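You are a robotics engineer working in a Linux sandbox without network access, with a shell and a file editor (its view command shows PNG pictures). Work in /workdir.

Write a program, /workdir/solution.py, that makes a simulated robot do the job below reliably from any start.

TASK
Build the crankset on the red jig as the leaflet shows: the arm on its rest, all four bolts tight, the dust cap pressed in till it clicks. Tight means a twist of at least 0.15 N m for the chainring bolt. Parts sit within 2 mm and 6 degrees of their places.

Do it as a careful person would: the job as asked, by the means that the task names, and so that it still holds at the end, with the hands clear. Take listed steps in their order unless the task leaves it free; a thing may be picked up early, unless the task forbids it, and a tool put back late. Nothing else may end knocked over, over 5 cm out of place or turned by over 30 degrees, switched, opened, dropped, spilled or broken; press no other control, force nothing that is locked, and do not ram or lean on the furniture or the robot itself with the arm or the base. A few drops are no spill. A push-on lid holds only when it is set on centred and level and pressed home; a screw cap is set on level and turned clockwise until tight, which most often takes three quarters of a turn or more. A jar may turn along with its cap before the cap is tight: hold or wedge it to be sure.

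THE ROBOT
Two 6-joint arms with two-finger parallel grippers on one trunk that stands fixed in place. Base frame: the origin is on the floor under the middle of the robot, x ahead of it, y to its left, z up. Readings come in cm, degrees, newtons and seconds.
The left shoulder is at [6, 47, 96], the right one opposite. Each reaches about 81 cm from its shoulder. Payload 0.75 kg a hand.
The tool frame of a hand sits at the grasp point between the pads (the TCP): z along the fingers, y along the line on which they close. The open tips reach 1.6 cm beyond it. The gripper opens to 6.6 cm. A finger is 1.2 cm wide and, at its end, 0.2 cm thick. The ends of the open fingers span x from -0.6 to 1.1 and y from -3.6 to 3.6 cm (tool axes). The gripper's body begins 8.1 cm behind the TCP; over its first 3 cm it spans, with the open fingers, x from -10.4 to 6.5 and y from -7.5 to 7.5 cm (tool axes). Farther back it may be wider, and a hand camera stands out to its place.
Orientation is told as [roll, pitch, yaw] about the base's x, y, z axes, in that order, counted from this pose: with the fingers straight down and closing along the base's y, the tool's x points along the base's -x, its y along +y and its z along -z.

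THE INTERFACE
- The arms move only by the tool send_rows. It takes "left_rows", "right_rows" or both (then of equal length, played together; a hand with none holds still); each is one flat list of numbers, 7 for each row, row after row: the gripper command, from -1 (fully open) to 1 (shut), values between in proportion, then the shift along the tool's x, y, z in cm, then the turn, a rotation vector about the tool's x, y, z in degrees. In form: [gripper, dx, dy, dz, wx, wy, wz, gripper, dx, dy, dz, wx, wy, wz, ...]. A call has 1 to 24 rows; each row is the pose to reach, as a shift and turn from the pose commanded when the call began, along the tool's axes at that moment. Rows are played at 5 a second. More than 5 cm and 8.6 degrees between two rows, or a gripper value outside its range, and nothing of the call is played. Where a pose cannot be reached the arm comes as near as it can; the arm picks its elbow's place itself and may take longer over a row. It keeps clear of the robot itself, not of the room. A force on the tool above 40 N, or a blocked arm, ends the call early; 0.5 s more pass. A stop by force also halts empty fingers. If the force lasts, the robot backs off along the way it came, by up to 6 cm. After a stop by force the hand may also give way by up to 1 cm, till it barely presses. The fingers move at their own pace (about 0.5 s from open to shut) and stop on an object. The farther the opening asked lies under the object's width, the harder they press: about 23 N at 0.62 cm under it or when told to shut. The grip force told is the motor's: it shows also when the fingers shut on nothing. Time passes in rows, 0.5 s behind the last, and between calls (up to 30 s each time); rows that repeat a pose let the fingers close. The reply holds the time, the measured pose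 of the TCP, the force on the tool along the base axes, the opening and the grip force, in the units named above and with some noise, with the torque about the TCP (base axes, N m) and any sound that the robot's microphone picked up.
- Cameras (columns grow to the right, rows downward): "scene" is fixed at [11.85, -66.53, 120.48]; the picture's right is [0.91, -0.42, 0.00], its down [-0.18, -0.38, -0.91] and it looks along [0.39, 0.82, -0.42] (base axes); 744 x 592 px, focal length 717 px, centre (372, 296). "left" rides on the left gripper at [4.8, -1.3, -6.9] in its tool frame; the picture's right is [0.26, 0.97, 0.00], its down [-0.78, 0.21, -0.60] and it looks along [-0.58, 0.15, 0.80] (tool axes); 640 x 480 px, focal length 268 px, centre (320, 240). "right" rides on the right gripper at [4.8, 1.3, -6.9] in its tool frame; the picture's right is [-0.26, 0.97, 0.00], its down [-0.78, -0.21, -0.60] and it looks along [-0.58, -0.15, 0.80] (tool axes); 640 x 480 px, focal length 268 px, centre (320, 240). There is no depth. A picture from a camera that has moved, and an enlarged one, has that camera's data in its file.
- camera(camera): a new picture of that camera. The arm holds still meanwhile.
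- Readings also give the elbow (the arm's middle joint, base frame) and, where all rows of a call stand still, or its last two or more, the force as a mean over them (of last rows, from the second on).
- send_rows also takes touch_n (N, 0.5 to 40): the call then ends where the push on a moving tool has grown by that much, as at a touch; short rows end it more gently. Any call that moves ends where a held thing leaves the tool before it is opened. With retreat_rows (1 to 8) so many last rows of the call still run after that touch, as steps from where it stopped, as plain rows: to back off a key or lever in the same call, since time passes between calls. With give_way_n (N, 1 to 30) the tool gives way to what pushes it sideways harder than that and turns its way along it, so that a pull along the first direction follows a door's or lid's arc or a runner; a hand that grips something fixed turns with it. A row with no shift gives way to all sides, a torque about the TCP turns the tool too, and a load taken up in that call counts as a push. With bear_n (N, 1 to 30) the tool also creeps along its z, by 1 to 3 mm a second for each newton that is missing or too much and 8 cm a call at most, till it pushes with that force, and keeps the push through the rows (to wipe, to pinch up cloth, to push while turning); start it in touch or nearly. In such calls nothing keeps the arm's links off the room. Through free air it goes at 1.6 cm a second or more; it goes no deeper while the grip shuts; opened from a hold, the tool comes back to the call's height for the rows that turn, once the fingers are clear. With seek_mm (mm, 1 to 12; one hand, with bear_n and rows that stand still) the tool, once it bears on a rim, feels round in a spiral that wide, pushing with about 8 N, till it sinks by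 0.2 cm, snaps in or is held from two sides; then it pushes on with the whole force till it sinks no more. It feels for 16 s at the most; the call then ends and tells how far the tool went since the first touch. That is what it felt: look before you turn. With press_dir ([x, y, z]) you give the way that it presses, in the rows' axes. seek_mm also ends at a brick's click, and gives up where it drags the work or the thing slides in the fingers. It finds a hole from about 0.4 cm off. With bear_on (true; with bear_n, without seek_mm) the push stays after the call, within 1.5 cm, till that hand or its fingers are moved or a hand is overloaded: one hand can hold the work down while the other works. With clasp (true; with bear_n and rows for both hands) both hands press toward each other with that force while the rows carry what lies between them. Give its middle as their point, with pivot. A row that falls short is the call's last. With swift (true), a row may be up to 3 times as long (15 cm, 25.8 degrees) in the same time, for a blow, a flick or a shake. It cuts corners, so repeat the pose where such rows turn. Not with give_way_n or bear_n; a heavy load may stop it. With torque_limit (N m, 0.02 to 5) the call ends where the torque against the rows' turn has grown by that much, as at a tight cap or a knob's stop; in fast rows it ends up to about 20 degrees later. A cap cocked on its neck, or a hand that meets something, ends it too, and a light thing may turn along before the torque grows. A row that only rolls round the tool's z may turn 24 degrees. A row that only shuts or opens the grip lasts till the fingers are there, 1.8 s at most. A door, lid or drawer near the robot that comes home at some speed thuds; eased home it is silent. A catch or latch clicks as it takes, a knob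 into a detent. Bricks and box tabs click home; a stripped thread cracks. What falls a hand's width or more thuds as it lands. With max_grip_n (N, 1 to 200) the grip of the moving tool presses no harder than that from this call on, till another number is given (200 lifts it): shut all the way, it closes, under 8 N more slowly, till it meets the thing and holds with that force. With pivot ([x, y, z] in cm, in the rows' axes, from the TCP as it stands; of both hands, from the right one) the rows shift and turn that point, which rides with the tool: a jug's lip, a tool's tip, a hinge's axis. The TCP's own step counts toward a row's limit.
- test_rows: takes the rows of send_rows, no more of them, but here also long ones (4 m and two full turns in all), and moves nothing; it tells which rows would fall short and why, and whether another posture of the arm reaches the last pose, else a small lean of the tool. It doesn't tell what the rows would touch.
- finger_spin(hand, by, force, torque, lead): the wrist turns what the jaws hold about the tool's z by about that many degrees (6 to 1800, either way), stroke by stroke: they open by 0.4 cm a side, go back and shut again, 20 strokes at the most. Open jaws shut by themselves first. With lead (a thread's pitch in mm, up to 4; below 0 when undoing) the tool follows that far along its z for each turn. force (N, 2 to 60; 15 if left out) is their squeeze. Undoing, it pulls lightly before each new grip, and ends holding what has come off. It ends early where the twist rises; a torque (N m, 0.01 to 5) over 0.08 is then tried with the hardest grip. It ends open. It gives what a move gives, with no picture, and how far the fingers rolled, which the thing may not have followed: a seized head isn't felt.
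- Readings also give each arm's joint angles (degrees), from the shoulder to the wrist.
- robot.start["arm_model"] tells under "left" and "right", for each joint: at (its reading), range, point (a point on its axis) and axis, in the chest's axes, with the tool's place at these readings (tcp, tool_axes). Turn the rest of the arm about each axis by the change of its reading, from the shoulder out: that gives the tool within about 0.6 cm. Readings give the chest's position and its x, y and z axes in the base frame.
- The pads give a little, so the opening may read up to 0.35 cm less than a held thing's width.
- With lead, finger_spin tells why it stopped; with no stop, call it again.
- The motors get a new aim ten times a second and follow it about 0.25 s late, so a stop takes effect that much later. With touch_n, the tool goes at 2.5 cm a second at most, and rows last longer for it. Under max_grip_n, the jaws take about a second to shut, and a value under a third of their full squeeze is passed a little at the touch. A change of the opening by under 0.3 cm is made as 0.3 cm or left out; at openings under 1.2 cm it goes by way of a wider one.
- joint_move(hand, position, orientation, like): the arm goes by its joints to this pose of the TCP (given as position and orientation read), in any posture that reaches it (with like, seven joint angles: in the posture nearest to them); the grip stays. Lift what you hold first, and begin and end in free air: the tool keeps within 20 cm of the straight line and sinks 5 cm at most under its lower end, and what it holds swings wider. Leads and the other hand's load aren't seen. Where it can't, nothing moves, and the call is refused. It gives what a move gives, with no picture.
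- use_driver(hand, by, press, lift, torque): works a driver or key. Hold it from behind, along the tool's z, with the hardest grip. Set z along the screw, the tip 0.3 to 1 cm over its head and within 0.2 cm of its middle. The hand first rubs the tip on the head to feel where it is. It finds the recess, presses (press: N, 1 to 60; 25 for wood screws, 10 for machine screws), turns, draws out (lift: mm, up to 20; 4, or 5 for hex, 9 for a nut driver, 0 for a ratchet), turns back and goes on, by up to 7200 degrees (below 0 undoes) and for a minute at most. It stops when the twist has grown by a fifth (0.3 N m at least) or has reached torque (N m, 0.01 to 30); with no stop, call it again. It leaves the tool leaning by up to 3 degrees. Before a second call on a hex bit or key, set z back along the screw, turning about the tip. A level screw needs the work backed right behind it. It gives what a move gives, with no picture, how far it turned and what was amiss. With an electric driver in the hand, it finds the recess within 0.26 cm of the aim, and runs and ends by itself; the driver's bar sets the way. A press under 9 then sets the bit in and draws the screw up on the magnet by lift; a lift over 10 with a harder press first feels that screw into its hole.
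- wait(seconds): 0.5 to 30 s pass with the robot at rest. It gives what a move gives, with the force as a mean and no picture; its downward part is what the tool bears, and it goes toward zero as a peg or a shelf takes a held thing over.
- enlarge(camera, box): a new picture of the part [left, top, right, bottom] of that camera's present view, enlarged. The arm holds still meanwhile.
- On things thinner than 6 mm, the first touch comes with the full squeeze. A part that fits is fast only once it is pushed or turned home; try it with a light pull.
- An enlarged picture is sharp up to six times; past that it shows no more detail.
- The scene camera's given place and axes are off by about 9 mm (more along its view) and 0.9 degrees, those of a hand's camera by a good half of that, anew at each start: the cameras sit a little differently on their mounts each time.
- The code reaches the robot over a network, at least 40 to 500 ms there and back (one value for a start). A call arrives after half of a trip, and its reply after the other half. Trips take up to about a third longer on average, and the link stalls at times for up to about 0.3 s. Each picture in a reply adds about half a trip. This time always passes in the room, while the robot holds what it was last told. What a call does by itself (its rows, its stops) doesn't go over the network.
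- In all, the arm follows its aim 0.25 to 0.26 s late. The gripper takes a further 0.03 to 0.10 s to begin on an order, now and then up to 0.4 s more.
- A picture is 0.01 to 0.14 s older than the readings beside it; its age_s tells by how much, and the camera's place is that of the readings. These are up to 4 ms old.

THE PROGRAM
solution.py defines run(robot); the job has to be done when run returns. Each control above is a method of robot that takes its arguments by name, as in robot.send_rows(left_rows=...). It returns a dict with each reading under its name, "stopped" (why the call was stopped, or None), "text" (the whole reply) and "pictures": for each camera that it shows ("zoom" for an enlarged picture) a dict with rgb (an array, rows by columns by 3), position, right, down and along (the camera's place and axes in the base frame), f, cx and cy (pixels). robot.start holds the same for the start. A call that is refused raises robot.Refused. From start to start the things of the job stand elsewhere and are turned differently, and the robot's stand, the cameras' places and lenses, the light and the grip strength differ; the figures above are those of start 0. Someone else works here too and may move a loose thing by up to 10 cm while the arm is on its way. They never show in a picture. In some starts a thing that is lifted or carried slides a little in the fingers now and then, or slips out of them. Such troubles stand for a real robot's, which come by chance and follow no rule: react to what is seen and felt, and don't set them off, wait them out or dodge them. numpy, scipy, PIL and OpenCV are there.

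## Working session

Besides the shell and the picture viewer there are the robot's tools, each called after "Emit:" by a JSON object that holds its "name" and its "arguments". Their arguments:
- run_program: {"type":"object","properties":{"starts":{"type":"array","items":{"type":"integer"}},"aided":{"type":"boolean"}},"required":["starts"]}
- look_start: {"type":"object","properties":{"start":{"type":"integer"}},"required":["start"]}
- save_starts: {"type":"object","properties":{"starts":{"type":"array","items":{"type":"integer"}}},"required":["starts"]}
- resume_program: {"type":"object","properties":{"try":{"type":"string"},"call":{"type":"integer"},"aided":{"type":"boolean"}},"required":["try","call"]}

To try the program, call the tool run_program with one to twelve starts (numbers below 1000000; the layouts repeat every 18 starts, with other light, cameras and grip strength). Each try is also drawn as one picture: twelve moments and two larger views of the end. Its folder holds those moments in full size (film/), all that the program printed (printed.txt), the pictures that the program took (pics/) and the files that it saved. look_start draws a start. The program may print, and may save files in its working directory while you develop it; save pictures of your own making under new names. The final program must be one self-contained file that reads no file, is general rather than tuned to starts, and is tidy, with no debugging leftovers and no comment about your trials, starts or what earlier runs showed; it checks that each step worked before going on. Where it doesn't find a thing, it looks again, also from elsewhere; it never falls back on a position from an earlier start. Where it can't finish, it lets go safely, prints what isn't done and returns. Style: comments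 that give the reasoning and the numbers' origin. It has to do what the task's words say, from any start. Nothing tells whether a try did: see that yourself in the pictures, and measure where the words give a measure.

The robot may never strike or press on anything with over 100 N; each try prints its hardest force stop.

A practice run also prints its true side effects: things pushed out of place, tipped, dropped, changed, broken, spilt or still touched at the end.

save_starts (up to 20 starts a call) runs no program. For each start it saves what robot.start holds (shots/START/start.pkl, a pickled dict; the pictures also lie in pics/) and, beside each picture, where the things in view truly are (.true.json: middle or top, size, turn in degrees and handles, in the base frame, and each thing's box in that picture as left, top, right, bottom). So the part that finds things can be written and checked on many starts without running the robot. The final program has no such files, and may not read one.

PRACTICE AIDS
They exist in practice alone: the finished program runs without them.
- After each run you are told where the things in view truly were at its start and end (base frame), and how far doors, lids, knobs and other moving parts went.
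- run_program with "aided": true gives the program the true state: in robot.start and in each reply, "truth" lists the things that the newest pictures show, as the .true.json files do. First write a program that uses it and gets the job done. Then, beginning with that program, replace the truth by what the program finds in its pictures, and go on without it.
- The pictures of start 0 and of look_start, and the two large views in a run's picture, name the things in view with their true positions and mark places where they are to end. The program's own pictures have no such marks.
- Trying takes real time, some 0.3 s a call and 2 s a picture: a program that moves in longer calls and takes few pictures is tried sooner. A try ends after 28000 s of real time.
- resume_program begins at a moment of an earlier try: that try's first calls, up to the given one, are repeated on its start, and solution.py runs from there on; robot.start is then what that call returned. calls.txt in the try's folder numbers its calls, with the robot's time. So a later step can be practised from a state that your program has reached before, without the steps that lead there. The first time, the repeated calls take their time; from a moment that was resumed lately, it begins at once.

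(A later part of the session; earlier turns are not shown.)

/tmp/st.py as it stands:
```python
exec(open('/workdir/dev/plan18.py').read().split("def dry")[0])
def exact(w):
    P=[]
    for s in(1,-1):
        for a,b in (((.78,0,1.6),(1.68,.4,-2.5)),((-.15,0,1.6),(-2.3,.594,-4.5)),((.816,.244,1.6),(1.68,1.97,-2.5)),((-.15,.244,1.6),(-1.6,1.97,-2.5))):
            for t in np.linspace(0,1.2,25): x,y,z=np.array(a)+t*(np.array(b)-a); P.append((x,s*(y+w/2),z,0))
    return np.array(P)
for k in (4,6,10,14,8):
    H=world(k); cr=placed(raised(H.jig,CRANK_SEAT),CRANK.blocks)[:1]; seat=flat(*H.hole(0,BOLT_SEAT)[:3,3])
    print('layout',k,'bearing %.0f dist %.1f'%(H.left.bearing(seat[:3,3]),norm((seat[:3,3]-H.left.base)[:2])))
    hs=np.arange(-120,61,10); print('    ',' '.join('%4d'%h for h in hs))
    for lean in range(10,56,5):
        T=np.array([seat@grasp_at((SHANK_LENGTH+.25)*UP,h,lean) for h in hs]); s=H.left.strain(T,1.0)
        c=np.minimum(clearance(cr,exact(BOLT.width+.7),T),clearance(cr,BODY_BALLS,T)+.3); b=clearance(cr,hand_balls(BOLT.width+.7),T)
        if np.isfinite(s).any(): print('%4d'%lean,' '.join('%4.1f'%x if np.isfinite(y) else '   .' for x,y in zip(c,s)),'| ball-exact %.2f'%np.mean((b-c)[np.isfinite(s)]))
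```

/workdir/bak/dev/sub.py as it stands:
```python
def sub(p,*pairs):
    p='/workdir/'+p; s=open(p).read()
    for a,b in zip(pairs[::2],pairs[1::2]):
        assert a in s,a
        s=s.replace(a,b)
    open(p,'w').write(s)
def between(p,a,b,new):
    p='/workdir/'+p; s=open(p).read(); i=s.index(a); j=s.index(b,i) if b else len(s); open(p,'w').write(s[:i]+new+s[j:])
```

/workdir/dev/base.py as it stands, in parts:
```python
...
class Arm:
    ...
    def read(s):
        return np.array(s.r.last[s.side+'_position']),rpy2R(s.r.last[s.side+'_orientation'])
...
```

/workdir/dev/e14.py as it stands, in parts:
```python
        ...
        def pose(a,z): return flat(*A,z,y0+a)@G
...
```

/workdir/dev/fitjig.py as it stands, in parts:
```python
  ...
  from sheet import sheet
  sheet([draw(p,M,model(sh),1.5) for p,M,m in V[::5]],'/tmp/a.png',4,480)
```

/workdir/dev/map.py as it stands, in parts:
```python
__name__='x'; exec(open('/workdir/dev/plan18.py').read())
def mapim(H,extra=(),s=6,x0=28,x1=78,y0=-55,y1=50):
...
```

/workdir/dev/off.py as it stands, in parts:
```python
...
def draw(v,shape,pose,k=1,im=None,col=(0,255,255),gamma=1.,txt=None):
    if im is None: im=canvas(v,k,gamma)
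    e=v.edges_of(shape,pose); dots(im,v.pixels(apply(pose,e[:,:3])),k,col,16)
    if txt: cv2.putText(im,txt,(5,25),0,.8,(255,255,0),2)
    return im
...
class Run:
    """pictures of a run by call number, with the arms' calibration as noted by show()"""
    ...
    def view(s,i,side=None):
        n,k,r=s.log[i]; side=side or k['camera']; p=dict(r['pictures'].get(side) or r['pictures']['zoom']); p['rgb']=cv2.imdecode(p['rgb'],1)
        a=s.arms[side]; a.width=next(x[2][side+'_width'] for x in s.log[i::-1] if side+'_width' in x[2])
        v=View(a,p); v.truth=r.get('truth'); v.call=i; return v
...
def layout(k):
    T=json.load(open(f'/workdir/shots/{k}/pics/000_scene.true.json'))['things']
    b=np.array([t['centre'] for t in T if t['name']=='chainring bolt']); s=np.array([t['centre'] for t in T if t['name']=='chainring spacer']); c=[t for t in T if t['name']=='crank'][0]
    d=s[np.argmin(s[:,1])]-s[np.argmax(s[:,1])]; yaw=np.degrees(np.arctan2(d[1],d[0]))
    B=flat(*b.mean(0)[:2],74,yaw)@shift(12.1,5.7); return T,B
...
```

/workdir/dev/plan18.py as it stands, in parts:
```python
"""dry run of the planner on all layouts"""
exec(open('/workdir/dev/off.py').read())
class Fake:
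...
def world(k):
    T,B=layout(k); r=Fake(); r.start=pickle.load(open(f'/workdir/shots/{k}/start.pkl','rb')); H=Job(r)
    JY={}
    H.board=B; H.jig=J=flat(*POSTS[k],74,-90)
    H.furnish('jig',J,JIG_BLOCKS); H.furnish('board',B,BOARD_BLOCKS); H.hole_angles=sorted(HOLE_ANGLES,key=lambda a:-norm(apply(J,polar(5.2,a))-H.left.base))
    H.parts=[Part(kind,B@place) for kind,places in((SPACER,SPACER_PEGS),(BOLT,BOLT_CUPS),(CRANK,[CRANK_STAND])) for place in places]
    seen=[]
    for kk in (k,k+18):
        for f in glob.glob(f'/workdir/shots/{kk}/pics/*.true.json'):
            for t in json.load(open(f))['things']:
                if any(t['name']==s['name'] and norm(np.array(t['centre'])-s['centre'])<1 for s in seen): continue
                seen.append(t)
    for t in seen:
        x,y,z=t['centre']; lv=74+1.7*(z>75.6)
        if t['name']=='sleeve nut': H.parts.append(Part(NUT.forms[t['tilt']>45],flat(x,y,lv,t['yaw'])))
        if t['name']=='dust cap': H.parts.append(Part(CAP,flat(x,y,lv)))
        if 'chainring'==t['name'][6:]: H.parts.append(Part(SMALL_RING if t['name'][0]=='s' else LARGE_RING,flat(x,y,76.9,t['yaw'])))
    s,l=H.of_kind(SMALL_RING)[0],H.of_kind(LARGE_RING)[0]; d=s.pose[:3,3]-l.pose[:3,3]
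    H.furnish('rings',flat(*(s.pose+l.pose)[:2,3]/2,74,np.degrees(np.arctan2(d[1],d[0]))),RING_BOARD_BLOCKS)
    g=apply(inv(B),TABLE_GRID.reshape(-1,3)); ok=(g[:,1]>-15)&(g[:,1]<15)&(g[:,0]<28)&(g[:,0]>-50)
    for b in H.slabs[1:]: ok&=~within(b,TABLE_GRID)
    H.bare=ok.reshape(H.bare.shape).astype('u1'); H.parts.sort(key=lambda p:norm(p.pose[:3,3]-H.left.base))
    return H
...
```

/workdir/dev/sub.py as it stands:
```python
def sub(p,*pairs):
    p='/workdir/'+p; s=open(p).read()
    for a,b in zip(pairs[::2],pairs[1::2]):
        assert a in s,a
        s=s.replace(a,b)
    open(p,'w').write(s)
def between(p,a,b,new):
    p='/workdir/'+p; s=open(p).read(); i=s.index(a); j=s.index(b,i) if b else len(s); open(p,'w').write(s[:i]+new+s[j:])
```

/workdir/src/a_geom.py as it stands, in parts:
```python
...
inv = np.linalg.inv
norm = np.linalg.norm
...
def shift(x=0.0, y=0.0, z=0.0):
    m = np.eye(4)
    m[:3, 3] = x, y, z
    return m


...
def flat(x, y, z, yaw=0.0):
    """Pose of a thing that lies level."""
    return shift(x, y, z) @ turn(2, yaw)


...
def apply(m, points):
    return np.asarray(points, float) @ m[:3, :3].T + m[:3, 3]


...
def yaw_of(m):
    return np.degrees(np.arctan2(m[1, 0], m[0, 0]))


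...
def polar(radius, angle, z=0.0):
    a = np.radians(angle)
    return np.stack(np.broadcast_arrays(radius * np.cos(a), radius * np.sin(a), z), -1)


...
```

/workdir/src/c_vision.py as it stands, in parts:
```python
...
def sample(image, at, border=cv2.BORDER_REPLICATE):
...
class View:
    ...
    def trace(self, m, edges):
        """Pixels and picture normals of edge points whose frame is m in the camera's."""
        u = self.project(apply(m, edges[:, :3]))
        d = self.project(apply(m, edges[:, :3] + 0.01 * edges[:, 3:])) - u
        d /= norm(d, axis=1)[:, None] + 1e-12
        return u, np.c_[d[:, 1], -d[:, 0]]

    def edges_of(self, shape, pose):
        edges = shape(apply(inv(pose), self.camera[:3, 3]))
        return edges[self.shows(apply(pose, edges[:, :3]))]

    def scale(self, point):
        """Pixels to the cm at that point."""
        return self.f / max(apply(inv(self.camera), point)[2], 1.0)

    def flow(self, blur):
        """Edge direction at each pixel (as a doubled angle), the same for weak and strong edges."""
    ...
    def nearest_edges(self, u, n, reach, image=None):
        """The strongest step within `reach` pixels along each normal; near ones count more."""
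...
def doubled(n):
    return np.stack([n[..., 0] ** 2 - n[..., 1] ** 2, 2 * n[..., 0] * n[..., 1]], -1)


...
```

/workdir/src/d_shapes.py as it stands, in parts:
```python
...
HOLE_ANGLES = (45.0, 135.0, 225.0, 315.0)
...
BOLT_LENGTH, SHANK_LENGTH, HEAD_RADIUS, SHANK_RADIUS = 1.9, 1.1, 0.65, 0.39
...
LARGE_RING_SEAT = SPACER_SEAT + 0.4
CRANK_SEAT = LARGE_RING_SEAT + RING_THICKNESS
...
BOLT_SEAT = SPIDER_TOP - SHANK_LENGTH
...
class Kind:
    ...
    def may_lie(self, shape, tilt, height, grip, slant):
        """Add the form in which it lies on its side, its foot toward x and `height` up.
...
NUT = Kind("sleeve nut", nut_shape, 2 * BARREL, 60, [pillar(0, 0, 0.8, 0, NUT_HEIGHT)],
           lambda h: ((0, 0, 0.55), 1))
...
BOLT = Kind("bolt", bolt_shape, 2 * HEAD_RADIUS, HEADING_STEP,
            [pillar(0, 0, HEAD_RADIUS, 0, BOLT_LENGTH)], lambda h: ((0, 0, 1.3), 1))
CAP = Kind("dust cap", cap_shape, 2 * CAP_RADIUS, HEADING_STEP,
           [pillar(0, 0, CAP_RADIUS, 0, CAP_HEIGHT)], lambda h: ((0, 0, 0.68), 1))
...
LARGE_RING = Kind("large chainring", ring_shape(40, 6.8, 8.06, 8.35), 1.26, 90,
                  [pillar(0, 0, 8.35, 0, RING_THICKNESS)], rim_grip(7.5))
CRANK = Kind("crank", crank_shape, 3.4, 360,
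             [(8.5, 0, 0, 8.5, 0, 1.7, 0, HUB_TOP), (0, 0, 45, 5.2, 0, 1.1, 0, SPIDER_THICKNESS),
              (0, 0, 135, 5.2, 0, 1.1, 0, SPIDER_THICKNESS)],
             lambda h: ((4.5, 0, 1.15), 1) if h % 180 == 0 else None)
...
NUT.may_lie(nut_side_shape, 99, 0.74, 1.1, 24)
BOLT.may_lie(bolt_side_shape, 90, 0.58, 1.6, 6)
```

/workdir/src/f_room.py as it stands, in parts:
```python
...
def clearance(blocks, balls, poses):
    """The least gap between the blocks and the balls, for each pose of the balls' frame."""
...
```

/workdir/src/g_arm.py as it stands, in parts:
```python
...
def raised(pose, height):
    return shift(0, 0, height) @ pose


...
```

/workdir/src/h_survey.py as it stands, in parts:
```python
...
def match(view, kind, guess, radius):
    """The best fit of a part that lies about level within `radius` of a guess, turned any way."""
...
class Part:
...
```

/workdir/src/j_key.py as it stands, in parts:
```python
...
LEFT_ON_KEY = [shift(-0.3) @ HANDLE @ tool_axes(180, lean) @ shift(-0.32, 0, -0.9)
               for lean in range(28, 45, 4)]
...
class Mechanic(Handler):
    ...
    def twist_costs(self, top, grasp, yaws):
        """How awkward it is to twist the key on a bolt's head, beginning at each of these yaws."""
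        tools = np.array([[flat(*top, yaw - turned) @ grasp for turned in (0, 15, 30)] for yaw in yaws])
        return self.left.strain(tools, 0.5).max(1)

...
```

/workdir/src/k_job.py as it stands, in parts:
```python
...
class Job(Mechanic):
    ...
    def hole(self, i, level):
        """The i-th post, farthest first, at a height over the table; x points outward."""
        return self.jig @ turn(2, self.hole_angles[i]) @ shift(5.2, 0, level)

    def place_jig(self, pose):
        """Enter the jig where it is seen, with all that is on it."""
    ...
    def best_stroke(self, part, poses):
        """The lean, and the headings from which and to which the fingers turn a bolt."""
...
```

```bash
cd /workdir; cp -r src bak/src_028pre; python3 - <<'E'
exec(open('dev/sub.py').read())
sub('dev/plan18.py',"flat(x,y,lv,t['yaw'])))\n        if t['name']=='dust","flat(x,y,lv,{2:73,6:4,12:100}[k] if t['tilt']>45 else t['yaw'])))\n        if t['name']=='dust")
E
cat > /tmp/m.py <<'E'
exec(open('/workdir/dev/plan18.py').read().split("def dry")[0])
for k in range(18):
    H=world(k); s=''
    for p in H.parts:
        if p.kind.upright in(NUT,CAP):
            b=apply(inv(H.board),p.pose[:3,3]); j=apply(inv(H.jig),p.pose[:3,3])
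            s+=' %s%s(%.0f,%.0f%s)'%(p.kind.name[0],'L'*(p.kind is not p.kind.upright),*(j[:2] if j[0]<22 else b[:2]),'J' if j[0]<22 else '^'*int(b[2]>1))
    r=inv(H.jig)@flat(*H.furniture['rings'][0,:2],74,H.furniture['rings'][0,2]); gap=clearance(H.furniture['rings'][:1],np.array([(-6.18,y,1,0) for y in(-6.18,0,6.18)]),H.jig)
    bj=inv(H.jig)@H.board
    print('%2d'%k,'board',H.board[:2,3].round(0),'%.0f'%yaw_of(H.board),'inJ',bj[:2,3].round(0),'far %.1f'%norm((H.hole(0,0)[:3,3]-H.left.base)[:2]),'ringsJ',r[:2,3].round(0),'gap %.1f'%gap,s)
E
python3 /tmp/m.py; (python3 dev/plan18.py 0 1 2 3 4 5 6 7 8 > /tmp/p1 & python3 dev/plan18.py 9 10 11 12 13 14 15 16 17 > /tmp/p2; wait); cat /tmp/p1 /tmp/p2
```

```text
 0 board [ 52. -14.] -88 inJ [40. -6.] far 60.7 ringsJ [-31.  -1.] gap 5.8  d(8,-12J) s(-7,-13) s(2,-14) s(5,-8^) s(15,-8^)
 1 board [ 48. -20.] -91 inJ [42. -5.] far 58.5 ringsJ [-28.  -3.] gap 3.1  s(9,-20J) s(19,-20J) s(-5,-13) s(15,-6^) d(17,-12)
 2 board [ 53. -11.] -91 inJ [37. -5.] far 60.7 ringsJ [-28.  -6.] gap 3.1  s(14,-19J) d(15,-14J) s(-1,-14) s(19,-10) sL(19,3)
 3 board [ 48. -17.] -90 inJ [38. -5.] far 58.5 ringsJ [-27.  -5.] gap 1.4  s(21,-18J) s(-7,-4^) s(-5,13) d(13,-13) s(17,2)
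 4 board [ 46. -26.] -89 inJ [38. -7.] far 64.1 ringsJ [-30.  -2.] gap 4.6  d(20,-18J) s(12,-10^) s(14,-5^) s(20,-9) s(19,-1)
 5 board [ 44. -15.] -90 inJ [42. -4.] far 51.7 ringsJ [-29.  -4.] gap 2.3  d(7,-14J) s(13,-14J) s(4,-15) s(11,-7^) s(15,-8^)
 6 board [ 43. -32.] -90 inJ [38. -5.] far 63.6 ringsJ [-29.  -0.] gap 2.3  s(18,-19J) s(-2,-12) d(2,-9^) sL(14,-12) s(19,-7)
 7 board [ 43. -22.] -90 inJ [38. -5.] far 57.1 ringsJ [-32.  -1.] gap 5.6  s(19,-15J) s(17,-11J) d(-9,-13) s(10,5^) s(18,-12)
 8 board [ 58. -27.] -90 inJ [38. -5.] far 72.3 ringsJ [-30.   1.] gap 4.7  d(11,-15J) s(18,-10J) s(-1,-13) s(-3,12) s(17,2)
 9 board [ 43. -27.] -90 inJ [38. -5.] far 60.2 ringsJ [-31.  -5.] gap 6.1  d(19,-11J) s(-10,-12) s(20,8J) s(2,-8^) s(15,-13)
10 board [ 45. -34.] -89 inJ [40. -8.] far 67.3 ringsJ [-30.  -7.] gap 5.7  d(14,-15J) s(16,-20J) s(20,-15J) s(-12,-11) s(4,-10^)
11 board [ 43. -22.] -90 inJ [38. -5.] far 57.1 ringsJ [-32.  -2.] gap 5.8  d(17,-18J) s(1,-13) s(-4,13) s(10,-14) s(17,0)
12 board [ 43. -32.] -90 inJ [38. -5.] far 63.6 ringsJ [-31.  -5.] gap 6.3  s(-3,-14) s(2,-12) d(9,-13) s(17,-13) sL(19,2)
13 board [ 43. -21.] -88 inJ [37. -5.] far 57.1 ringsJ [-31.  -1.] gap 5.9  d(16,-17J) s(-14,-14) s(-8,-13) s(13,-8^) s(18,0)
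14 board [ 53. -17.] -91 inJ [38. -5.] far 62.9 ringsJ [-28.  -3.] gap 3.0  s(8,-18J) s(12,-15J) d(-15,-12) s(-7,-13) s(16,-14)
15 board [ 53. -17.] -90 inJ [38. -5.] far 62.9 ringsJ [-31.  -6.] gap 6.5  s(7,-12J) d(-1,-13) s(-0,-8^) s(19,-10) s(18,-0)
16 board [ 42. -26.] -90 inJ [37. -6.] far 60.2 ringsJ [-27.  -5.] gap 2.3  s(15,-10J) s(-9,-14) s(5,-14) s(19,-11) d(20,-2)
17 board [ 55. -20.] -90 inJ [41. -3.] far 62.9 ringsJ [-28.  -0.] gap 3.1  d(14,-13J) s(-9,-15) s(-4,-15) s(9,-9^) s(14,-2^)
 0 SL:l2/20 r2/15>l0/10 r1/15>l0/5 r2/15>l0/0 SM:l0/0 SP:r1/20>l1/15 r1/20>l1/10 r1/15>l0/5 r1/15>l0/0 LA:l0/5 CR:XXX 
     BO:l1/20 [70/25] l1/20 [100/20] l2/20 [150/0] l3/25 [150/0] DU:l0/10 
 1 SL:l1/10 l0/5 r0/10>l0/5 r0/5>l0/10 SM:l0/0 SP:r0/5>l1/15 r0/10>l0/5 r0/10>l0/5 r0/10>l0/5 LA:l0/0 CR:r5/30>l1/5 
     BO:l2/20 [50/10] l3/25 [150/5] l3/30 [70/20] r0/10>l0/5 [100/5] DU:r0/0>l0/10 
 2 SL:l1/15 l2/25 r1/10>l1/15 Ur5/30>r1/15>l0/10 SM:l0/0 SP:l6/35 r1/15>l1/15 r1/15>l1/10 r1/15>l1/10 LA:l0/0 CR:XXX 
     BO:l1/20 [70/25] l1/20 [100/20] l1/20 [150/0] l2/25 [150/0] DU:l0/10 
 3 SL:l1/15 r1/10>l0/5 r3/20>l0/0 r7/40>l0/0 SM:l0/0 SP:r0/10>l1/15 r0/10>l0/5 r1/10>l0/0 r1/10>l0/0 LA:l0/0 CR:r8/45>l1/5 
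     BO:l1/15 [50/10] l1/20 [150/5] l2/20 [70/20] l3/25 [100/5] DU:r1/10>l0/5 
 4 SL:r0/0>l2/25 r0/5>l1/15 r0/0>l1/15 r2/10>l0/5 SM:l0/5 SP:r0/0>l2/25 r0/0>l1/15 r0/0>l1/15 r0/10>l0/5 LA:l0/5 CR:r2/20>l3/20 
     BO:l5/35 XXX r0/0>l1/15 [100/20] r0/0>l1/15 [70/25] r0/5>l0/5 [100/5] DU:l1/20 
 5 SL:l0/0 r1/10>l0/0 r1/10>l0/0 r1/10>l0/0 SM:l0/0 SP:r0/10>l0/0 r0/10>l0/0 r1/10>l0/0 r0/10>l0/0 LA:l0/0 CR:l11/50 
     BO:l0/10 [50/0] l1/15 [150/5] l1/15 [50/15] l2/20 [100/0] DU:l0/0 
 6 SL:l2/25 r0/0>l1/15 Ur1/0>Ur5/30>l2/25 r0/0>l0/5 SM:l0/5 SP:r0/0>l2/25 r0/0>l1/15 r0/0>l1/15 r0/5>l0/0 LA:l0/0 CR:r0/0>l3/20 
     BO:r0/0>l3/25 XXX r0/0>l1/15 [100/20] r0/0>l1/15 [50/20] r0/0>l0/5 [100/0] DU:r0/0>l1/15 
 7 SL:l0/10 l0/5 XXX r1/0>l0/5 SM:l0/0 SP:r0/0>l0/10 r0/0>l0/5 r0/0>l0/5 r0/5>l0/0 LA:l0/0 CR:r2/20>l1/5 
     BO:l1/20 [50/5] l2/25 [150/5] l2/25 [70/20] r0/0>l0/5 [100/5] DU:l2/25 
 8 SL:l9/45 r0/10>l4/35 XXX r8/40>l1/20 SM:l3/25 SP:r0/10>l8/45 r0/10>l4/35 r0/10>l3/30 r0/10>l3/30 LA:l2/25 CR:XXX 
     BO:r0/10>l7/45 [50/50] r1/15>l4/35 [50/40] r0/10>l3/30 [50/35] r0/10>l1/25 [70/25] DU:l3/30 
 9 SL:r0/0>l1/15 r2/25>l0/5 r0/0>l0/5 r1/0>l0/5 SM:l0/0 SP:r0/0>l1/15 r0/0>l0/5 r0/0>l0/5 r0/5>l0/0 LA:l0/0 CR:r1/10>l1/15 
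     BO:l4/25 [30/10] r0/0>l0/5 [100/10] r0/0>l0/5 [50/15] r0/5>l0/0 [100/0] DU:l1/20 
10 SL:l3/30 l4/35 r1/5>l1/20 r0/0>l0/10 SM:l1/10 SP:r0/0>l3/30 r0/5>l1/20 r0/5>l1/20 r0/5>l0/10 LA:l1/10 CR:r1/10>l6/35 
     BO:r0/0>l6/30 XXX r0/0>l1/25 [70/25] r0/5>l1/20 [50/30] r0/5>l0/10 [100/15] DU:l1/25 
11 SL:r0/5>l0/10 r0/10>l0/0 r0/0>l0/5 r7/40>l0/0 SM:l0/0 SP:r0/5>l0/10 r0/5>l0/5 r0/5>l0/5 r0/5>l0/5 LA:l0/0 CR:r4/25>l1/0 
     BO:l1/20 [50/5] l2/25 [150/5] l2/25 [70/20] r0/5>l0/5 [100/5] DU:l0/0 
12 SL:r0/0>l2/25 r0/0>l1/15 r1/0>l1/15 Ur4/30>l2/25 SM:l0/5 SP:r0/0>l2/25 r0/0>l1/15 r0/0>l1/15 r0/5>l0/0 LA:l0/0 CR:r0/0>l3/20 
     BO:r0/0>l3/25 XXX r0/0>l1/15 [100/20] r0/0>l1/15 [50/20] r0/0>l0/5 [100/0] DU:r1/0>l1/15 
13 SL:l0/10 l2/25 r0/5>l0/10 r6/35>l0/0 SM:l0/0 SP:r0/5>l0/10 r0/5>l0/10 r0/5>l0/10 r1/10>l0/5 LA:l0/0 CR:r4/25>l0/5 
     BO:l1/15 [50/5] l2/25 [150/5] l2/25 [70/20] r0/5>l0/10 [100/5] DU:l0/0 
14 SL:l2/20 l1/15 l3/25 r2/15>l0/5 SM:l0/5 SP:r1/20>l2/20 r1/15>l1/15 r1/15>l0/10 r1/15>l0/5 LA:l0/5 CR:r9/45>l4/20 
     BO:l2/25 [30/20] l3/30 [100/25] l3/30 [70/20] r1/20>l0/5 [100/5] DU:l1/20 
15 SL:l2/20 r1/15>l1/15 r2/15>l0/10 r6/35>l0/0 SM:l0/5 SP:r1/20>l2/20 r1/15>l1/15 r1/15>l0/10 r1/15>l0/5 LA:l0/5 CR:r7/40>l3/20 
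     BO:l2/25 [30/20] l2/30 [100/25] l3/30 [70/20] r1/20>l0/5 [100/5] DU:r1/15>l1/15 
16 SL:l1/15 r0/0>l0/5 r0/0>l0/5 r1/0>l0/5 SM:l0/0 SP:r0/0>l1/15 r0/0>l0/5 r0/0>l0/5 r0/5>l0/0 LA:l0/0 CR:r1/10>l1/15 
     BO:l3/25 [30/10] l4/30 [100/10] r0/0>l0/5 [50/15] r0/5>l0/0 [100/0] DU:r0/0>l0/5 
17 SL:l3/30 r1/10>l1/20 r1/10>l1/15 r2/20>l1/15 SM:l0/5 SP:r1/15>l1/25 r1/15>l1/15 r1/15>l1/15 r1/15>l1/15 LA:l0/5 CR:XXX 
     BO:l3/30 [70/30] r1/20>l1/15 [70/20] r1/15>l1/15 [100/10] r1/15>l1/15 [150/0] DU:l1/15 
```

```bash
cd /workdir; cat > /tmp/dr.py <<'E'
exec(open('/workdir/dev/plan18.py').read().split("def dry")[0])
def ease(H,J):
    H.parts=[]; H.place_jig(J); H.hole_angles=sorted(HOLE_ANGLES,key=lambda a:-norm(apply(J,polar(5.2,a))-H.left.base))
    H.parts=[Part(CRANK,raised(J,CRANK_SEAT)),Part(LARGE_RING,raised(J,LARGE_RING_SEAT))]; out=''
    for i in range(4):
        s=H.hole(i,BOLT_SEAT); p=Part(BOLT,s); H.parts.append(p)
        try: l,a,b=H.best_stroke(p,np.array([raised(s,.74),s])); out+=' %3d/%2d'%(a-b,l)
        except Mishap: out+='    XXX'
    tops=[H.hole(i,BOLT_SEAT+BOLT_LENGTH)[:3,3] for i in range(4)]
    c=min(max(H.twist_costs(t,g,np.arange(0,360,10)).reshape(6,-1).min(0).max() for t in tops) for g in LEFT_ON_KEY)
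    return out+' key %.1f |'%c
for k in (0,1,4,5,6,7,8,9,10,14):
    H=world(k); J=H.jig
    print('%2d'%k,*[ease(H,J@flat(x,y,0,a)) for x,y,a in ((0,0,0),(-1,-4.1,11),(-2.8,-3.1,8),(-1,-4.1,0))])
H=world(8); J=H.jig
for d in (7,9,11): print(d,ease(H,J@flat(-2.5,-d,0,2.7*d)),ease(H,J@flat(-2.5,-d,0,0)))
E
python3 /tmp/dr.py; grep -h drag runs/023*/dbg.txt | head -20; grep -h "est-goal\|jig " runs/023*/dbg.txt
```

```text
 0   30/20 100/15  70/20 100/ 0 key 0.7 |   50/ 5 150/ 5  70/20 100/ 5 key 0.5 |   50/ 5 150/ 5  70/20 100/ 5 key 0.5 |   50/ 5 150/ 5  50/15 100/ 0 key 0.5 |
 1   50/10 150/ 5  70/20 100/ 5 key 0.5 |   50/ 0 150/ 0  50/20 100/ 0 key 0.6 |   50/ 0 150/ 5  50/15 100/ 5 key 0.6 |   50/ 0 150/ 5  50/15 100/ 5 key 0.6 |
 4     XXX 100/20  70/25 100/ 5 key 1.3 |   30/20  70/25 150/ 5 100/ 0 key 0.6 |   30/10 150/ 5  70/25 100/ 0 key 0.7 |   30/10 100/10  70/20 100/ 0 key 0.6 |
 5   50/ 0 150/ 5  50/15 100/ 0 key 0.6 |   50/ 0 150/ 5  50/15 100/ 0 key 0.7 |   50/ 0 150/ 5  50/15 100/ 5 key 0.7 |   50/ 0 150/ 5  50/15 100/ 0 key 0.7 |
 6     XXX 100/20  50/20 100/ 0 key 1.3 |   30/20  50/15 150/ 5 100/ 5 key 0.7 |   30/10  70/25 150/ 5 100/ 0 key 0.6 |   30/10  70/25 150/ 5 100/ 0 key 0.7 |
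 7   50/ 5 150/ 5  70/20 100/ 5 key 0.6 |   50/ 0  50/20 150/ 0 100/ 0 key 0.6 |   50/ 0 150/ 5  50/20 100/ 0 key 0.6 |   50/ 0 150/ 5  50/15 100/ 0 key 0.6 |
 8     XXX  50/35  50/40  70/25 key inf |     XXX  70/30  50/35 100/15 key inf |     XXX  70/25  50/30 100/15 key inf |     XXX  70/30  50/25 100/20 key inf |
 9   30/10 100/10  50/15 100/ 0 key 0.6 |   50/ 0  70/20 150/ 0 100/ 0 key 0.6 |   50/ 0  70/20 150/ 5 100/ 0 key 0.5 |   50/ 0 150/ 5  50/20 100/ 0 key 0.6 |
10     XXX  70/25  50/30 100/15 key 3.0 |     XXX  50/25 100/15 100/ 5 key 1.2 |     XXX  50/20 100/15 100/ 0 key 1.1 |     XXX 100/20  50/20 100/ 0 key 1.2 |
14   30/20 100/25  70/20 100/ 5 key 1.1 |   50/10 150/ 5  70/20 100/ 0 key 0.5 |   50/10 150/ 5  70/20 100/ 5 key 0.5 |   50/10 150/10  70/20 100/ 5 key 0.6 |
7     XXX  50/30 100/20 100/ 5 key 1.6 |     XXX  70/20  70/25 100/ 5 key 1.8 |
9     XXX  50/25 100/10 100/ 5 key 1.2 |     XXX 100/20  70/25 100/ 5 key 1.3 |
11     XXX  50/20 150/ 5 100/ 0 key 0.8 |   30/20 100/15  70/25 100/ 5 key 0.8 |
[52 77] drag [ 0.17  0.85  0.1   1.12 -0.46 -1.16] [-0.23  0.    0.47 -0.06  0.39 -0.78] [22.8, -10.1, -14.3]
[53 78] drag [ 0.12  0.39  0.05  0.18 -0.18  0.42] [-0.31  0.    0.83 -0.06  0.32 -0.65] [22.2, -9.9, -13.5]
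[54 79] drag [ 0.23  0.34  0.11  0.59 -0.47  0.2 ] [-0.33  0.    0.95 -0.16  0.62 -0.48] [20.1, -8.5, -10.9]
[49 69] drag [ 0.12  0.88  0.13  1.29 -0.62 -1.05] [-0.3   0.    0.23 -0.18  0.61 -0.7 ] [19.6, -10.8, -12.7]
[50 70] drag [ 0.13  0.7   0.07  0.75 -0.24 -0.13] [-0.5   0.    0.59 -0.47  0.78 -0.77] [20.1, -12.3, -8.0]
[51 71] drag [ 0.22  0.58  0.12  0.51 -0.57 -0.16] [-0.73  0.    0.85 -0.5   1.02 -1.04] [21.1, -13.2, -12.4]
[50 71] drag [ 0.02  0.7   0.12  0.84 -0.38 -0.13] [-0.24  0.    0.22 -0.19  0.33 -0.18] [19.2, -14.0, -15.4]
[51 72] drag [ 0.03  0.48  0.1   0.33 -0.41  0.41] [-0.45  0.    0.38 -0.19  0.49 -0.17] [17.9, -14.1, -11.1]
[52 73] drag [ 0.17  0.51  0.15  0.5  -0.46  0.13] [-0.63  0.    0.58 -0.31  0.67 -0.19] [20.6, -14.1, -13.0]
[57 83] est-goal [ 0.21  0.23  0.11  0.5  -0.42  0.39]
[59 85] jig 0.923 [ 0.07 -0.04  0.04 -0.25  0.02 -1.21]
[54 74] est-goal [ 0.26  0.52  0.12  0.45 -0.66 -0.06]
[56 76] jig 0.916 [ 0.1  -0.02 -0.    0.01  0.06 -1.61]
[143 240] jig 0.071 [ 0.62  0.07 -0.38  0.94 -0.53 -3.43]
[55 76] est-goal [ 0.17  0.5   0.16  0.58 -0.5   0.24]
[57 78] jig 0.925 [ 0.07 -0.04  0.04 -0.19 -0.05 -1.48]
[147 258] jig 0.323 [ 1.28 -4.36 -0.16 -1.89 -0.3  13.66]
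```

```bash
cd /workdir; sed -i 's/^for k in (4,6,10,14,8):/for k in (6,10):/; s/H=world(k); cr=/H=world(k); H.jig=H.jig@flat(*{6:(-1.5,-3.9),10:(-2.9,-3.1)}[k],0); cr=/; s/hs=np.arange(-120,61,10)/hs=np.arange(-130,71,10)/; s/range(10,56,5)/range(0,46,5)/' /tmp/st.py; python3 /tmp/st.py; ls runs/027*/ | head -50 | tr '\n' ' '; grep -n "stroke\|wring\|head" runs/027*/dbg.txt | cut -c1-200 | head -30
```

```text
layout 6 bearing -46 dist 59.8
     -130 -120 -110 -100  -90  -80  -70  -60  -50  -40  -30  -20  -10    0   10   20   30   40   50   60   70
   5    .    .    .    .    .    . -0.2 -0.2 -0.1 -0.1  0.1  0.3    .    .    .    .    .    .    .    .    . | ball-exact -0.09
  10    .    . -0.1 -0.1 -0.0 -0.2 -0.2 -0.2 -0.2 -0.2 -0.0  0.1  0.4  0.7  0.4    .    .    .    .    .    . | ball-exact -0.16
  15    .    .  0.0  0.0 -0.1 -0.2 -0.3 -0.3 -0.3 -0.3 -0.1  0.0  0.2  0.5  0.2  0.0    .    .    .    .    . | ball-exact -0.14
  20    .  0.1  0.1  0.1 -0.1 -0.2 -0.4 -0.4 -0.4 -0.3 -0.2 -0.1  0.1  0.4  0.1 -0.1 -0.2    .    .    .    . | ball-exact -0.14
  25    .  0.2  0.1  0.1 -0.1 -0.3 -0.4 -0.5 -0.5 -0.4 -0.3 -0.2 -0.1  0.2 -0.1 -0.2 -0.3    .    .    .    . | ball-exact -0.16
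  30    .  0.2  0.1  0.1 -0.2 -0.4 -0.4 -0.5 -0.5 -0.5 -0.4 -0.3 -0.2  0.0 -0.2 -0.3 -0.4    .    .    .    . | ball-exact -0.17
  35    .  0.3  0.2  0.0 -0.2 -0.4 -0.5 -0.6 -0.6 -0.5 -0.5 -0.4 -0.3 -0.1 -0.3 -0.4 -0.5    .    .    .    . | ball-exact -0.20
  40    .  0.4  0.2 -0.0 -0.3 -0.5 -0.6 -0.7    .    . -0.7 -0.5 -0.4 -0.3 -0.4 -0.5 -0.7    .    .    .    . | ball-exact -0.20
  45    .  0.4  0.3 -0.1 -0.4 -0.6 -0.7 -0.8    .    . -0.7 -0.7 -0.6 -0.5 -0.6 -0.7 -0.7    .    .    .    . | ball-exact -0.20
layout 10 bearing -41 dist 63.1
     -130 -120 -110 -100  -90  -80  -70  -60  -50  -40  -30  -20  -10    0   10   20   30   40   50   60   70
  15    .    .    .    .    .    .    . -0.3 -0.3 -0.3 -0.1  0.0    .    .    .    .    .    .    .    .    . | ball-exact -0.08
  20    .    .    .    .    . -0.2 -0.4 -0.4 -0.4 -0.3 -0.2 -0.1  0.1  0.4    .    .    .    .    .    .    . | ball-exact -0.09
  25    .    .    .    . -0.1 -0.3 -0.4 -0.5 -0.5 -0.4 -0.3 -0.2 -0.1  0.2 -0.1    .    .    .    .    .    . | ball-exact -0.11
  30    .    .    .  0.1 -0.2 -0.4 -0.4 -0.5 -0.5 -0.5 -0.4 -0.3 -0.2  0.0 -0.2    .    .    .    .    .    . | ball-exact -0.16
  35    .    .    .  0.0 -0.2 -0.4 -0.5 -0.6 -0.6 -0.5 -0.5 -0.4 -0.3 -0.1 -0.3 -0.4    .    .    .    .    . | ball-exact -0.18
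  40    .    .    . -0.0 -0.3 -0.5 -0.6 -0.7 -0.7 -0.7 -0.7 -0.5 -0.4 -0.3 -0.4 -0.5    .    .    .    .    . | ball-exact -0.17
  45    .    .    . -0.1 -0.4 -0.6 -0.7 -0.8    .    . -0.7 -0.7 -0.6 -0.5 -0.6 -0.7    .    .    .    .    . | ball-exact -0.16
calls.txt dbg.txt film film.png log.pk notes.pkl pics printed.txt solution.py v0007_head.jpg v0079_head.jpg v0151_key.jpg v0153_key.jpg v0160_load.jpg v0165_load.jpg v0166_aim.jpg v0168_aim.jpg v0174_touch.jpg v0176_tap.jpg v0178_tap.jpg v0190_twisted.jpg v0199_load.jpg v0205_key.jpg 3:[5 784 0m]   strokes 20 50
4:[7 787 0m]   head 0.918 [ 0.04 -0.04  0.82  0.03  0.06  0.  ]
15:[77 994 40m]   strokes 5 50
16:[79 996 40m]   head 0.888 [-0.   -0.07  0.85  0.03 -0.05 -0.  ]
32:[161 1220 71m] MISHAP a bolt's head is not to be seen
36:[166 1226 71m]   head 0.525 0.567 [-0.25  0.06 -0.17] phase 32.499
38:[168 1228 71m]   head 0.581 0.47 [ 0.09  0.   -0.13] phase 32.181
```

```bash
cd /workdir; python3 - <<'E'
exec(open('dev/sub.py').read())
sub('src/d_shapes.py',"BOLT.may_lie(bolt_side_shape, 90, 0.58, 1.6, 6)","BOLT.may_lie(bolt_side_shape, 73, 0.3, 1.45, 6)")
E
grep -c "down " runs/02[14]*/dbg.txt; grep -h "MISHAP\|GIVE" runs/02[14]*/dbg.txt | cut -c1-150; ls runs | tr '\n' ' '
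cat > /tmp/ly4.py <<'E'
exec(open('/workdir/dev/off.py').read())
def parts(v,K,f):
    e=v.edges_of(K.shape,f.pose); u,n=v.trace(inv(v.camera)@f.pose,e); q,ok=v.nearest_edges(u,n,2); soft=norm(e[:,3:],axis=1)<.7
    hit=np.where(soft,(sample(v.flow(2),u)*doubled(n)).sum(1)>.4,ok&(norm(q-u,axis=1)<max(.8,.012*v.scale(f.pose[:3,3]))))
    d=doubled(n); m=d[hit].mean(0); a=np.arctan2(m[1],m[0]); cross=d@(np.cos(a),np.sin(a))<0
    return '%.2f h%.2f s%.2f x%.2f(%d)'%(f.share,hit[~soft].mean(),hit[soft].mean(),hit[cross].mean() if cross.any() else 0,cross.sum())
ims=[]
for d,i,K,p in (('011_start12',45,NUT,(44.8,-50.2,74)),('011_start6',44,NUT,(30.4,-45.4,74)),('021_start24',31,NUT,(30.4,-45.4,74)),('021_start24',93,NUT,(30.4,-45.4,74)),('012_start12',54,BOLT,None)):
    v=Run(d).view(i)
    if p is None: t=[t for t in v.truth if t['name']=='chainring bolt' and t['tilt']>45][0]; p=(*t['centre'][:2],74+1.7*(t['centre'][2]>75.6))
    f=match(v,K.forms[1],shift(*p)@shift(.3,-.3),1.0); print(d,i,parts(v,K.forms[1],f),f.pose[:3,3]-p)
    ims.append(draw(v,K.forms[1].shape,f.pose,gamma=.7))
ims.append(0*ims[0]); cv2.imwrite('/tmp/a.png',cv2.resize(np.vstack([np.hstack(ims[:3]),np.hstack(ims[3:])]),None,fx=.7,fy=.7,interpolation=cv2.INTER_AREA))
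S=[]
for d in sys.argv[1:]:
    R=Run(d)
    for n in R.shows:
        if n[1]!='speck': continue
        v=R.view(n[2]); p=n[7][0][:3,3]; p=(*p[:2],min((74,75.16,75.7),key=lambda z:abs(z-p[2])))
        for K in (NUT.forms[1],BOLT.forms[1]):
            f=match(v,K,shift(*p),1.0)
            if f.share>.33: print(d[4:],n[2],K.name[:4],parts(v,K,f))
E
rm -f /tmp/a.png; python3 /tmp/ly4.py 021_start24 021_start13 | head -50
```

```text
runs/021_start1/dbg.txt:14
runs/021_start13/dbg.txt:8
runs/021_start24/dbg.txt:1
runs/021_start29/dbg.txt:10
runs/024_start1/dbg.txt:11
runs/024_start13/dbg.txt:7
runs/024_start29/dbg.txt:10
runs/024_start5/dbg.txt:7
[165 256] MISHAP the small chainring has not stayed in its place
[212 340] MISHAP the spacer is not in the fingers
[355 580] MISHAP the left arm stopped: stopped in row 3 (left hand): the held thing left the tool; the commanded pose is now the measured one
[364 598] MISHAP the crank is not where it was
[459 863] MISHAP the left arm stopped: stopped in row 10 (left hand): the held thing left the tool; the commanded pose is now the measured one
[468 882] MISHAP the left arm stopped: stopped in row 24 (left hand): the held thing left the tool; the commanded pose is now the measured one
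[478 906] MISHAP the left arm stopped: stopped in row 22 (left hand): the held thing left the tool; the commanded pose is now the measured one
[511 985] MISHAP the left arm stopped: stopped in row 5 (left hand): the force on the tool passed its limit at 40 N (the readings are from after the s
[532 1015] MISHAP the left arm stopped: stopped in row 5 (left hand): the force on the tool passed its limit at 40 N (the readings are from after the 
[552 1042] MISHAP the left arm stopped: stopped in row 5 (left hand): the force on the tool passed its limit at 40 N (the readings are from after the 
[572 1070] MISHAP the left arm stopped: stopped in row 5 (left hand): the force on the tool passed its limit at 40 N (the readings are from after the 
[591 1096] MISHAP the left arm stopped: stopped in row 5 (left hand): the force on the tool passed its limit at 40 N (the readings are from after the 
[633 1154] MISHAP the left arm stopped: stopped in row 5 (left hand): the force on the tool passed its limit at 40 N (the readings are from after the 
[653 1180] GIVE UP the left arm stopped: stopped in row 5 (left hand): the force on the tool passed its limit at 40 N (the readings are from after the
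[283 440] MISHAP the right arm stopped: stopped in row 3 (right hand): the held thing left the tool; the commanded pose is now the measured one
[517 1094] MISHAP the dust cap has not clicked
[536 1120] MISHAP the dust cap has not clicked
[555 1147] MISHAP the dust cap has not clicked
[574 1173] MISHAP the dust cap has not clicked
[594 1201] MISHAP the dust cap has not clicked
[613 1227] MISHAP the dust cap has not clicked
[632 1254] GIVE UP the dust cap has not clicked
[139 202] GIVE UP the lying sleeve nut cannot be stood up
[263 481] MISHAP the spacer is not in the fingers
[558 1304] MISHAP the dust cap has not clicked
[577 1335] MISHAP the dust cap has not clicked
[598 1370] MISHAP the dust cap has not clicked
[617 1400] MISHAP the dust cap has not clicked
[636 1432] MISHAP the dust cap has not clicked
[655 1463] MISHAP the dust cap has not clicked
[674 1494] GIVE UP the dust cap has not clicked
[388 617] MISHAP the bolt does not go in
[479 755] MISHAP the bolt does not go in
[484 762] MISHAP the left arm stopped: stopped in row 5 (left hand): the force on the tool passed its limit at 46 N (the readings are from after the s
[489 768] MISHAP the left arm stopped: stopped in row 3 (left hand): the held thing left the tool; the commanded pose is now the measured one
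[593 907] GIVE UP the bolt is nowhere to be seen
[42 58] MISHAP the sleeve nut is not where it was
[254 388] MISHAP the spacer is not in the fingers
[42 84] MISHAP the sleeve nut is not where it was
[85 168] MISHAP the sleeve nut is not where it was
[125 247] MISHAP the sleeve nut is not where it was
[165 326] MISHAP the sleeve nut is not where it was
[220 429] MISHAP the spacer is not where it was
[259 503] MISHAP the spacer is not where it was
[297 577] MISHAP the spacer is not where it was
[337 653] MISHAP the spacer is not where it was
[366 701] MISHAP the left arm stopped: stopped in row 7 (left hand): the held thing left the tool; the commanded pose is now the measured one
[393 754] MISHAP the left arm stopped: stopped in row 5 (left hand): the force on the tool passed its limit at 40 N (the readings are from after the s
[401 768] MISHAP the left arm stopped: stopped in row 3 (left hand): the force on the tool passed its limit at 40 N (the readings are from after the s
[407 780] MISHAP the left arm stopped: stopped in row 4 (left hand): the force on the tool passed its limit at 40 N (the readings are from after the s
[415 794] MISHAP the left arm stopped: stopped in row 3 (left hand): the force on the tool passed its limit at 40 N (the readings are from after the s
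[423 807] MISHAP the left arm stopped: stopped in row 2 (left hand): the force on the tool passed its limit at 40 N (the readings are from after the s
[431 820] MISHAP the left arm stopped: stopped in row 3 (left hand): the force on the tool passed its limit at 40 N (the readings are from after the s
[439 834] GIVE UP the left arm stopped: stopped in row 2 (left hand): the force on the tool passed its limit at 40 N (the readings are from after the 
002_start0 003_start0 004_start0 004_start13 004_start5 004_start7 006_start0 006_start7 006_start8 007_start1 007_start10 007_start7 008_start10 009_start10 010_start1 010_start10 010_start7 011_start12 011_start6 012_start12 012_start5 013_start1 013_start13 013_start5 014_start1 015_start1 016_start1 016_start14 017_start14 018_start14 019_start0 019_start1 019_start14 020_start20 020_start21 020_start22 020_start24 020_start26 020_start27 020_start28 020_start29 020_start30 020_start33 020_start34 020_start35 021_start1 021_start13 021_start24 021_start29 022_start1 022_start13 023_start1 023_start13 023_start5 023_start7 024_start1 024_start13 024_start29 024_start5 025_start29 026_start29 027_start29 011_start12 45 0.57 h0.74 s0.24 x0.44(63) [-0.1  -0.11  0.05]
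011_start6 44 0.64 h0.78 s0.38 x0.68(47) [ 0.04 -0.06  0.1 ]
021_start24 31 0.49 h0.48 s0.51 x0.44(77) [0.01 0.   0.05]
021_start24 93 0.59 h0.58 s0.60 x0.40(25) [0.05 0.03 0.09]
012_start12 54 0.45 h0.64 s0.29 x0.33(33) [0.19 0.38 0.08]
start24 22 slee 0.34 h0.35 s0.28 x0.23(47)
start24 22 bolt 0.44 h0.32 s0.55 x0.38(24)
start24 27 bolt 0.37 h0.25 s0.43 x0.05(38)
start24 31 slee 0.51 h0.48 s0.51 x0.52(71)
start24 34 slee 0.33 h0.50 s0.09 x0.08(37)
start24 61 bolt 0.40 h0.09 s0.62 x0.25(36)
start24 70 slee 0.48 h0.93 s0.12 x0.12(17)
start24 70 bolt 0.33 h0.39 s0.30 x0.11(28)
start24 72 bolt 0.34 h0.19 s0.40 x0.33(55)
start24 84 bolt 0.34 h0.09 s0.43 x0.09(34)
start24 85 bolt 0.36 h0.28 s0.40 x0.10(42)
start24 86 bolt 0.38 h0.25 s0.45 x0.05(40)
start24 87 bolt 0.34 h0.26 s0.40 x0.00(32)
start24 88 bolt 0.34 h0.41 s0.25 x0.00(30)
start24 90 bolt 0.35 h0.43 s0.29 x0.00(30)
start24 93 slee 0.35 h0.43 s0.13 x0.10(62)
start13 24 bolt 0.38 h0.28 s0.43 x0.05(38)
start13 25 bolt 0.34 h0.11 s0.51 x0.15(52)
start13 28 slee 0.34 h0.49 s0.00 x0.02(62)
```

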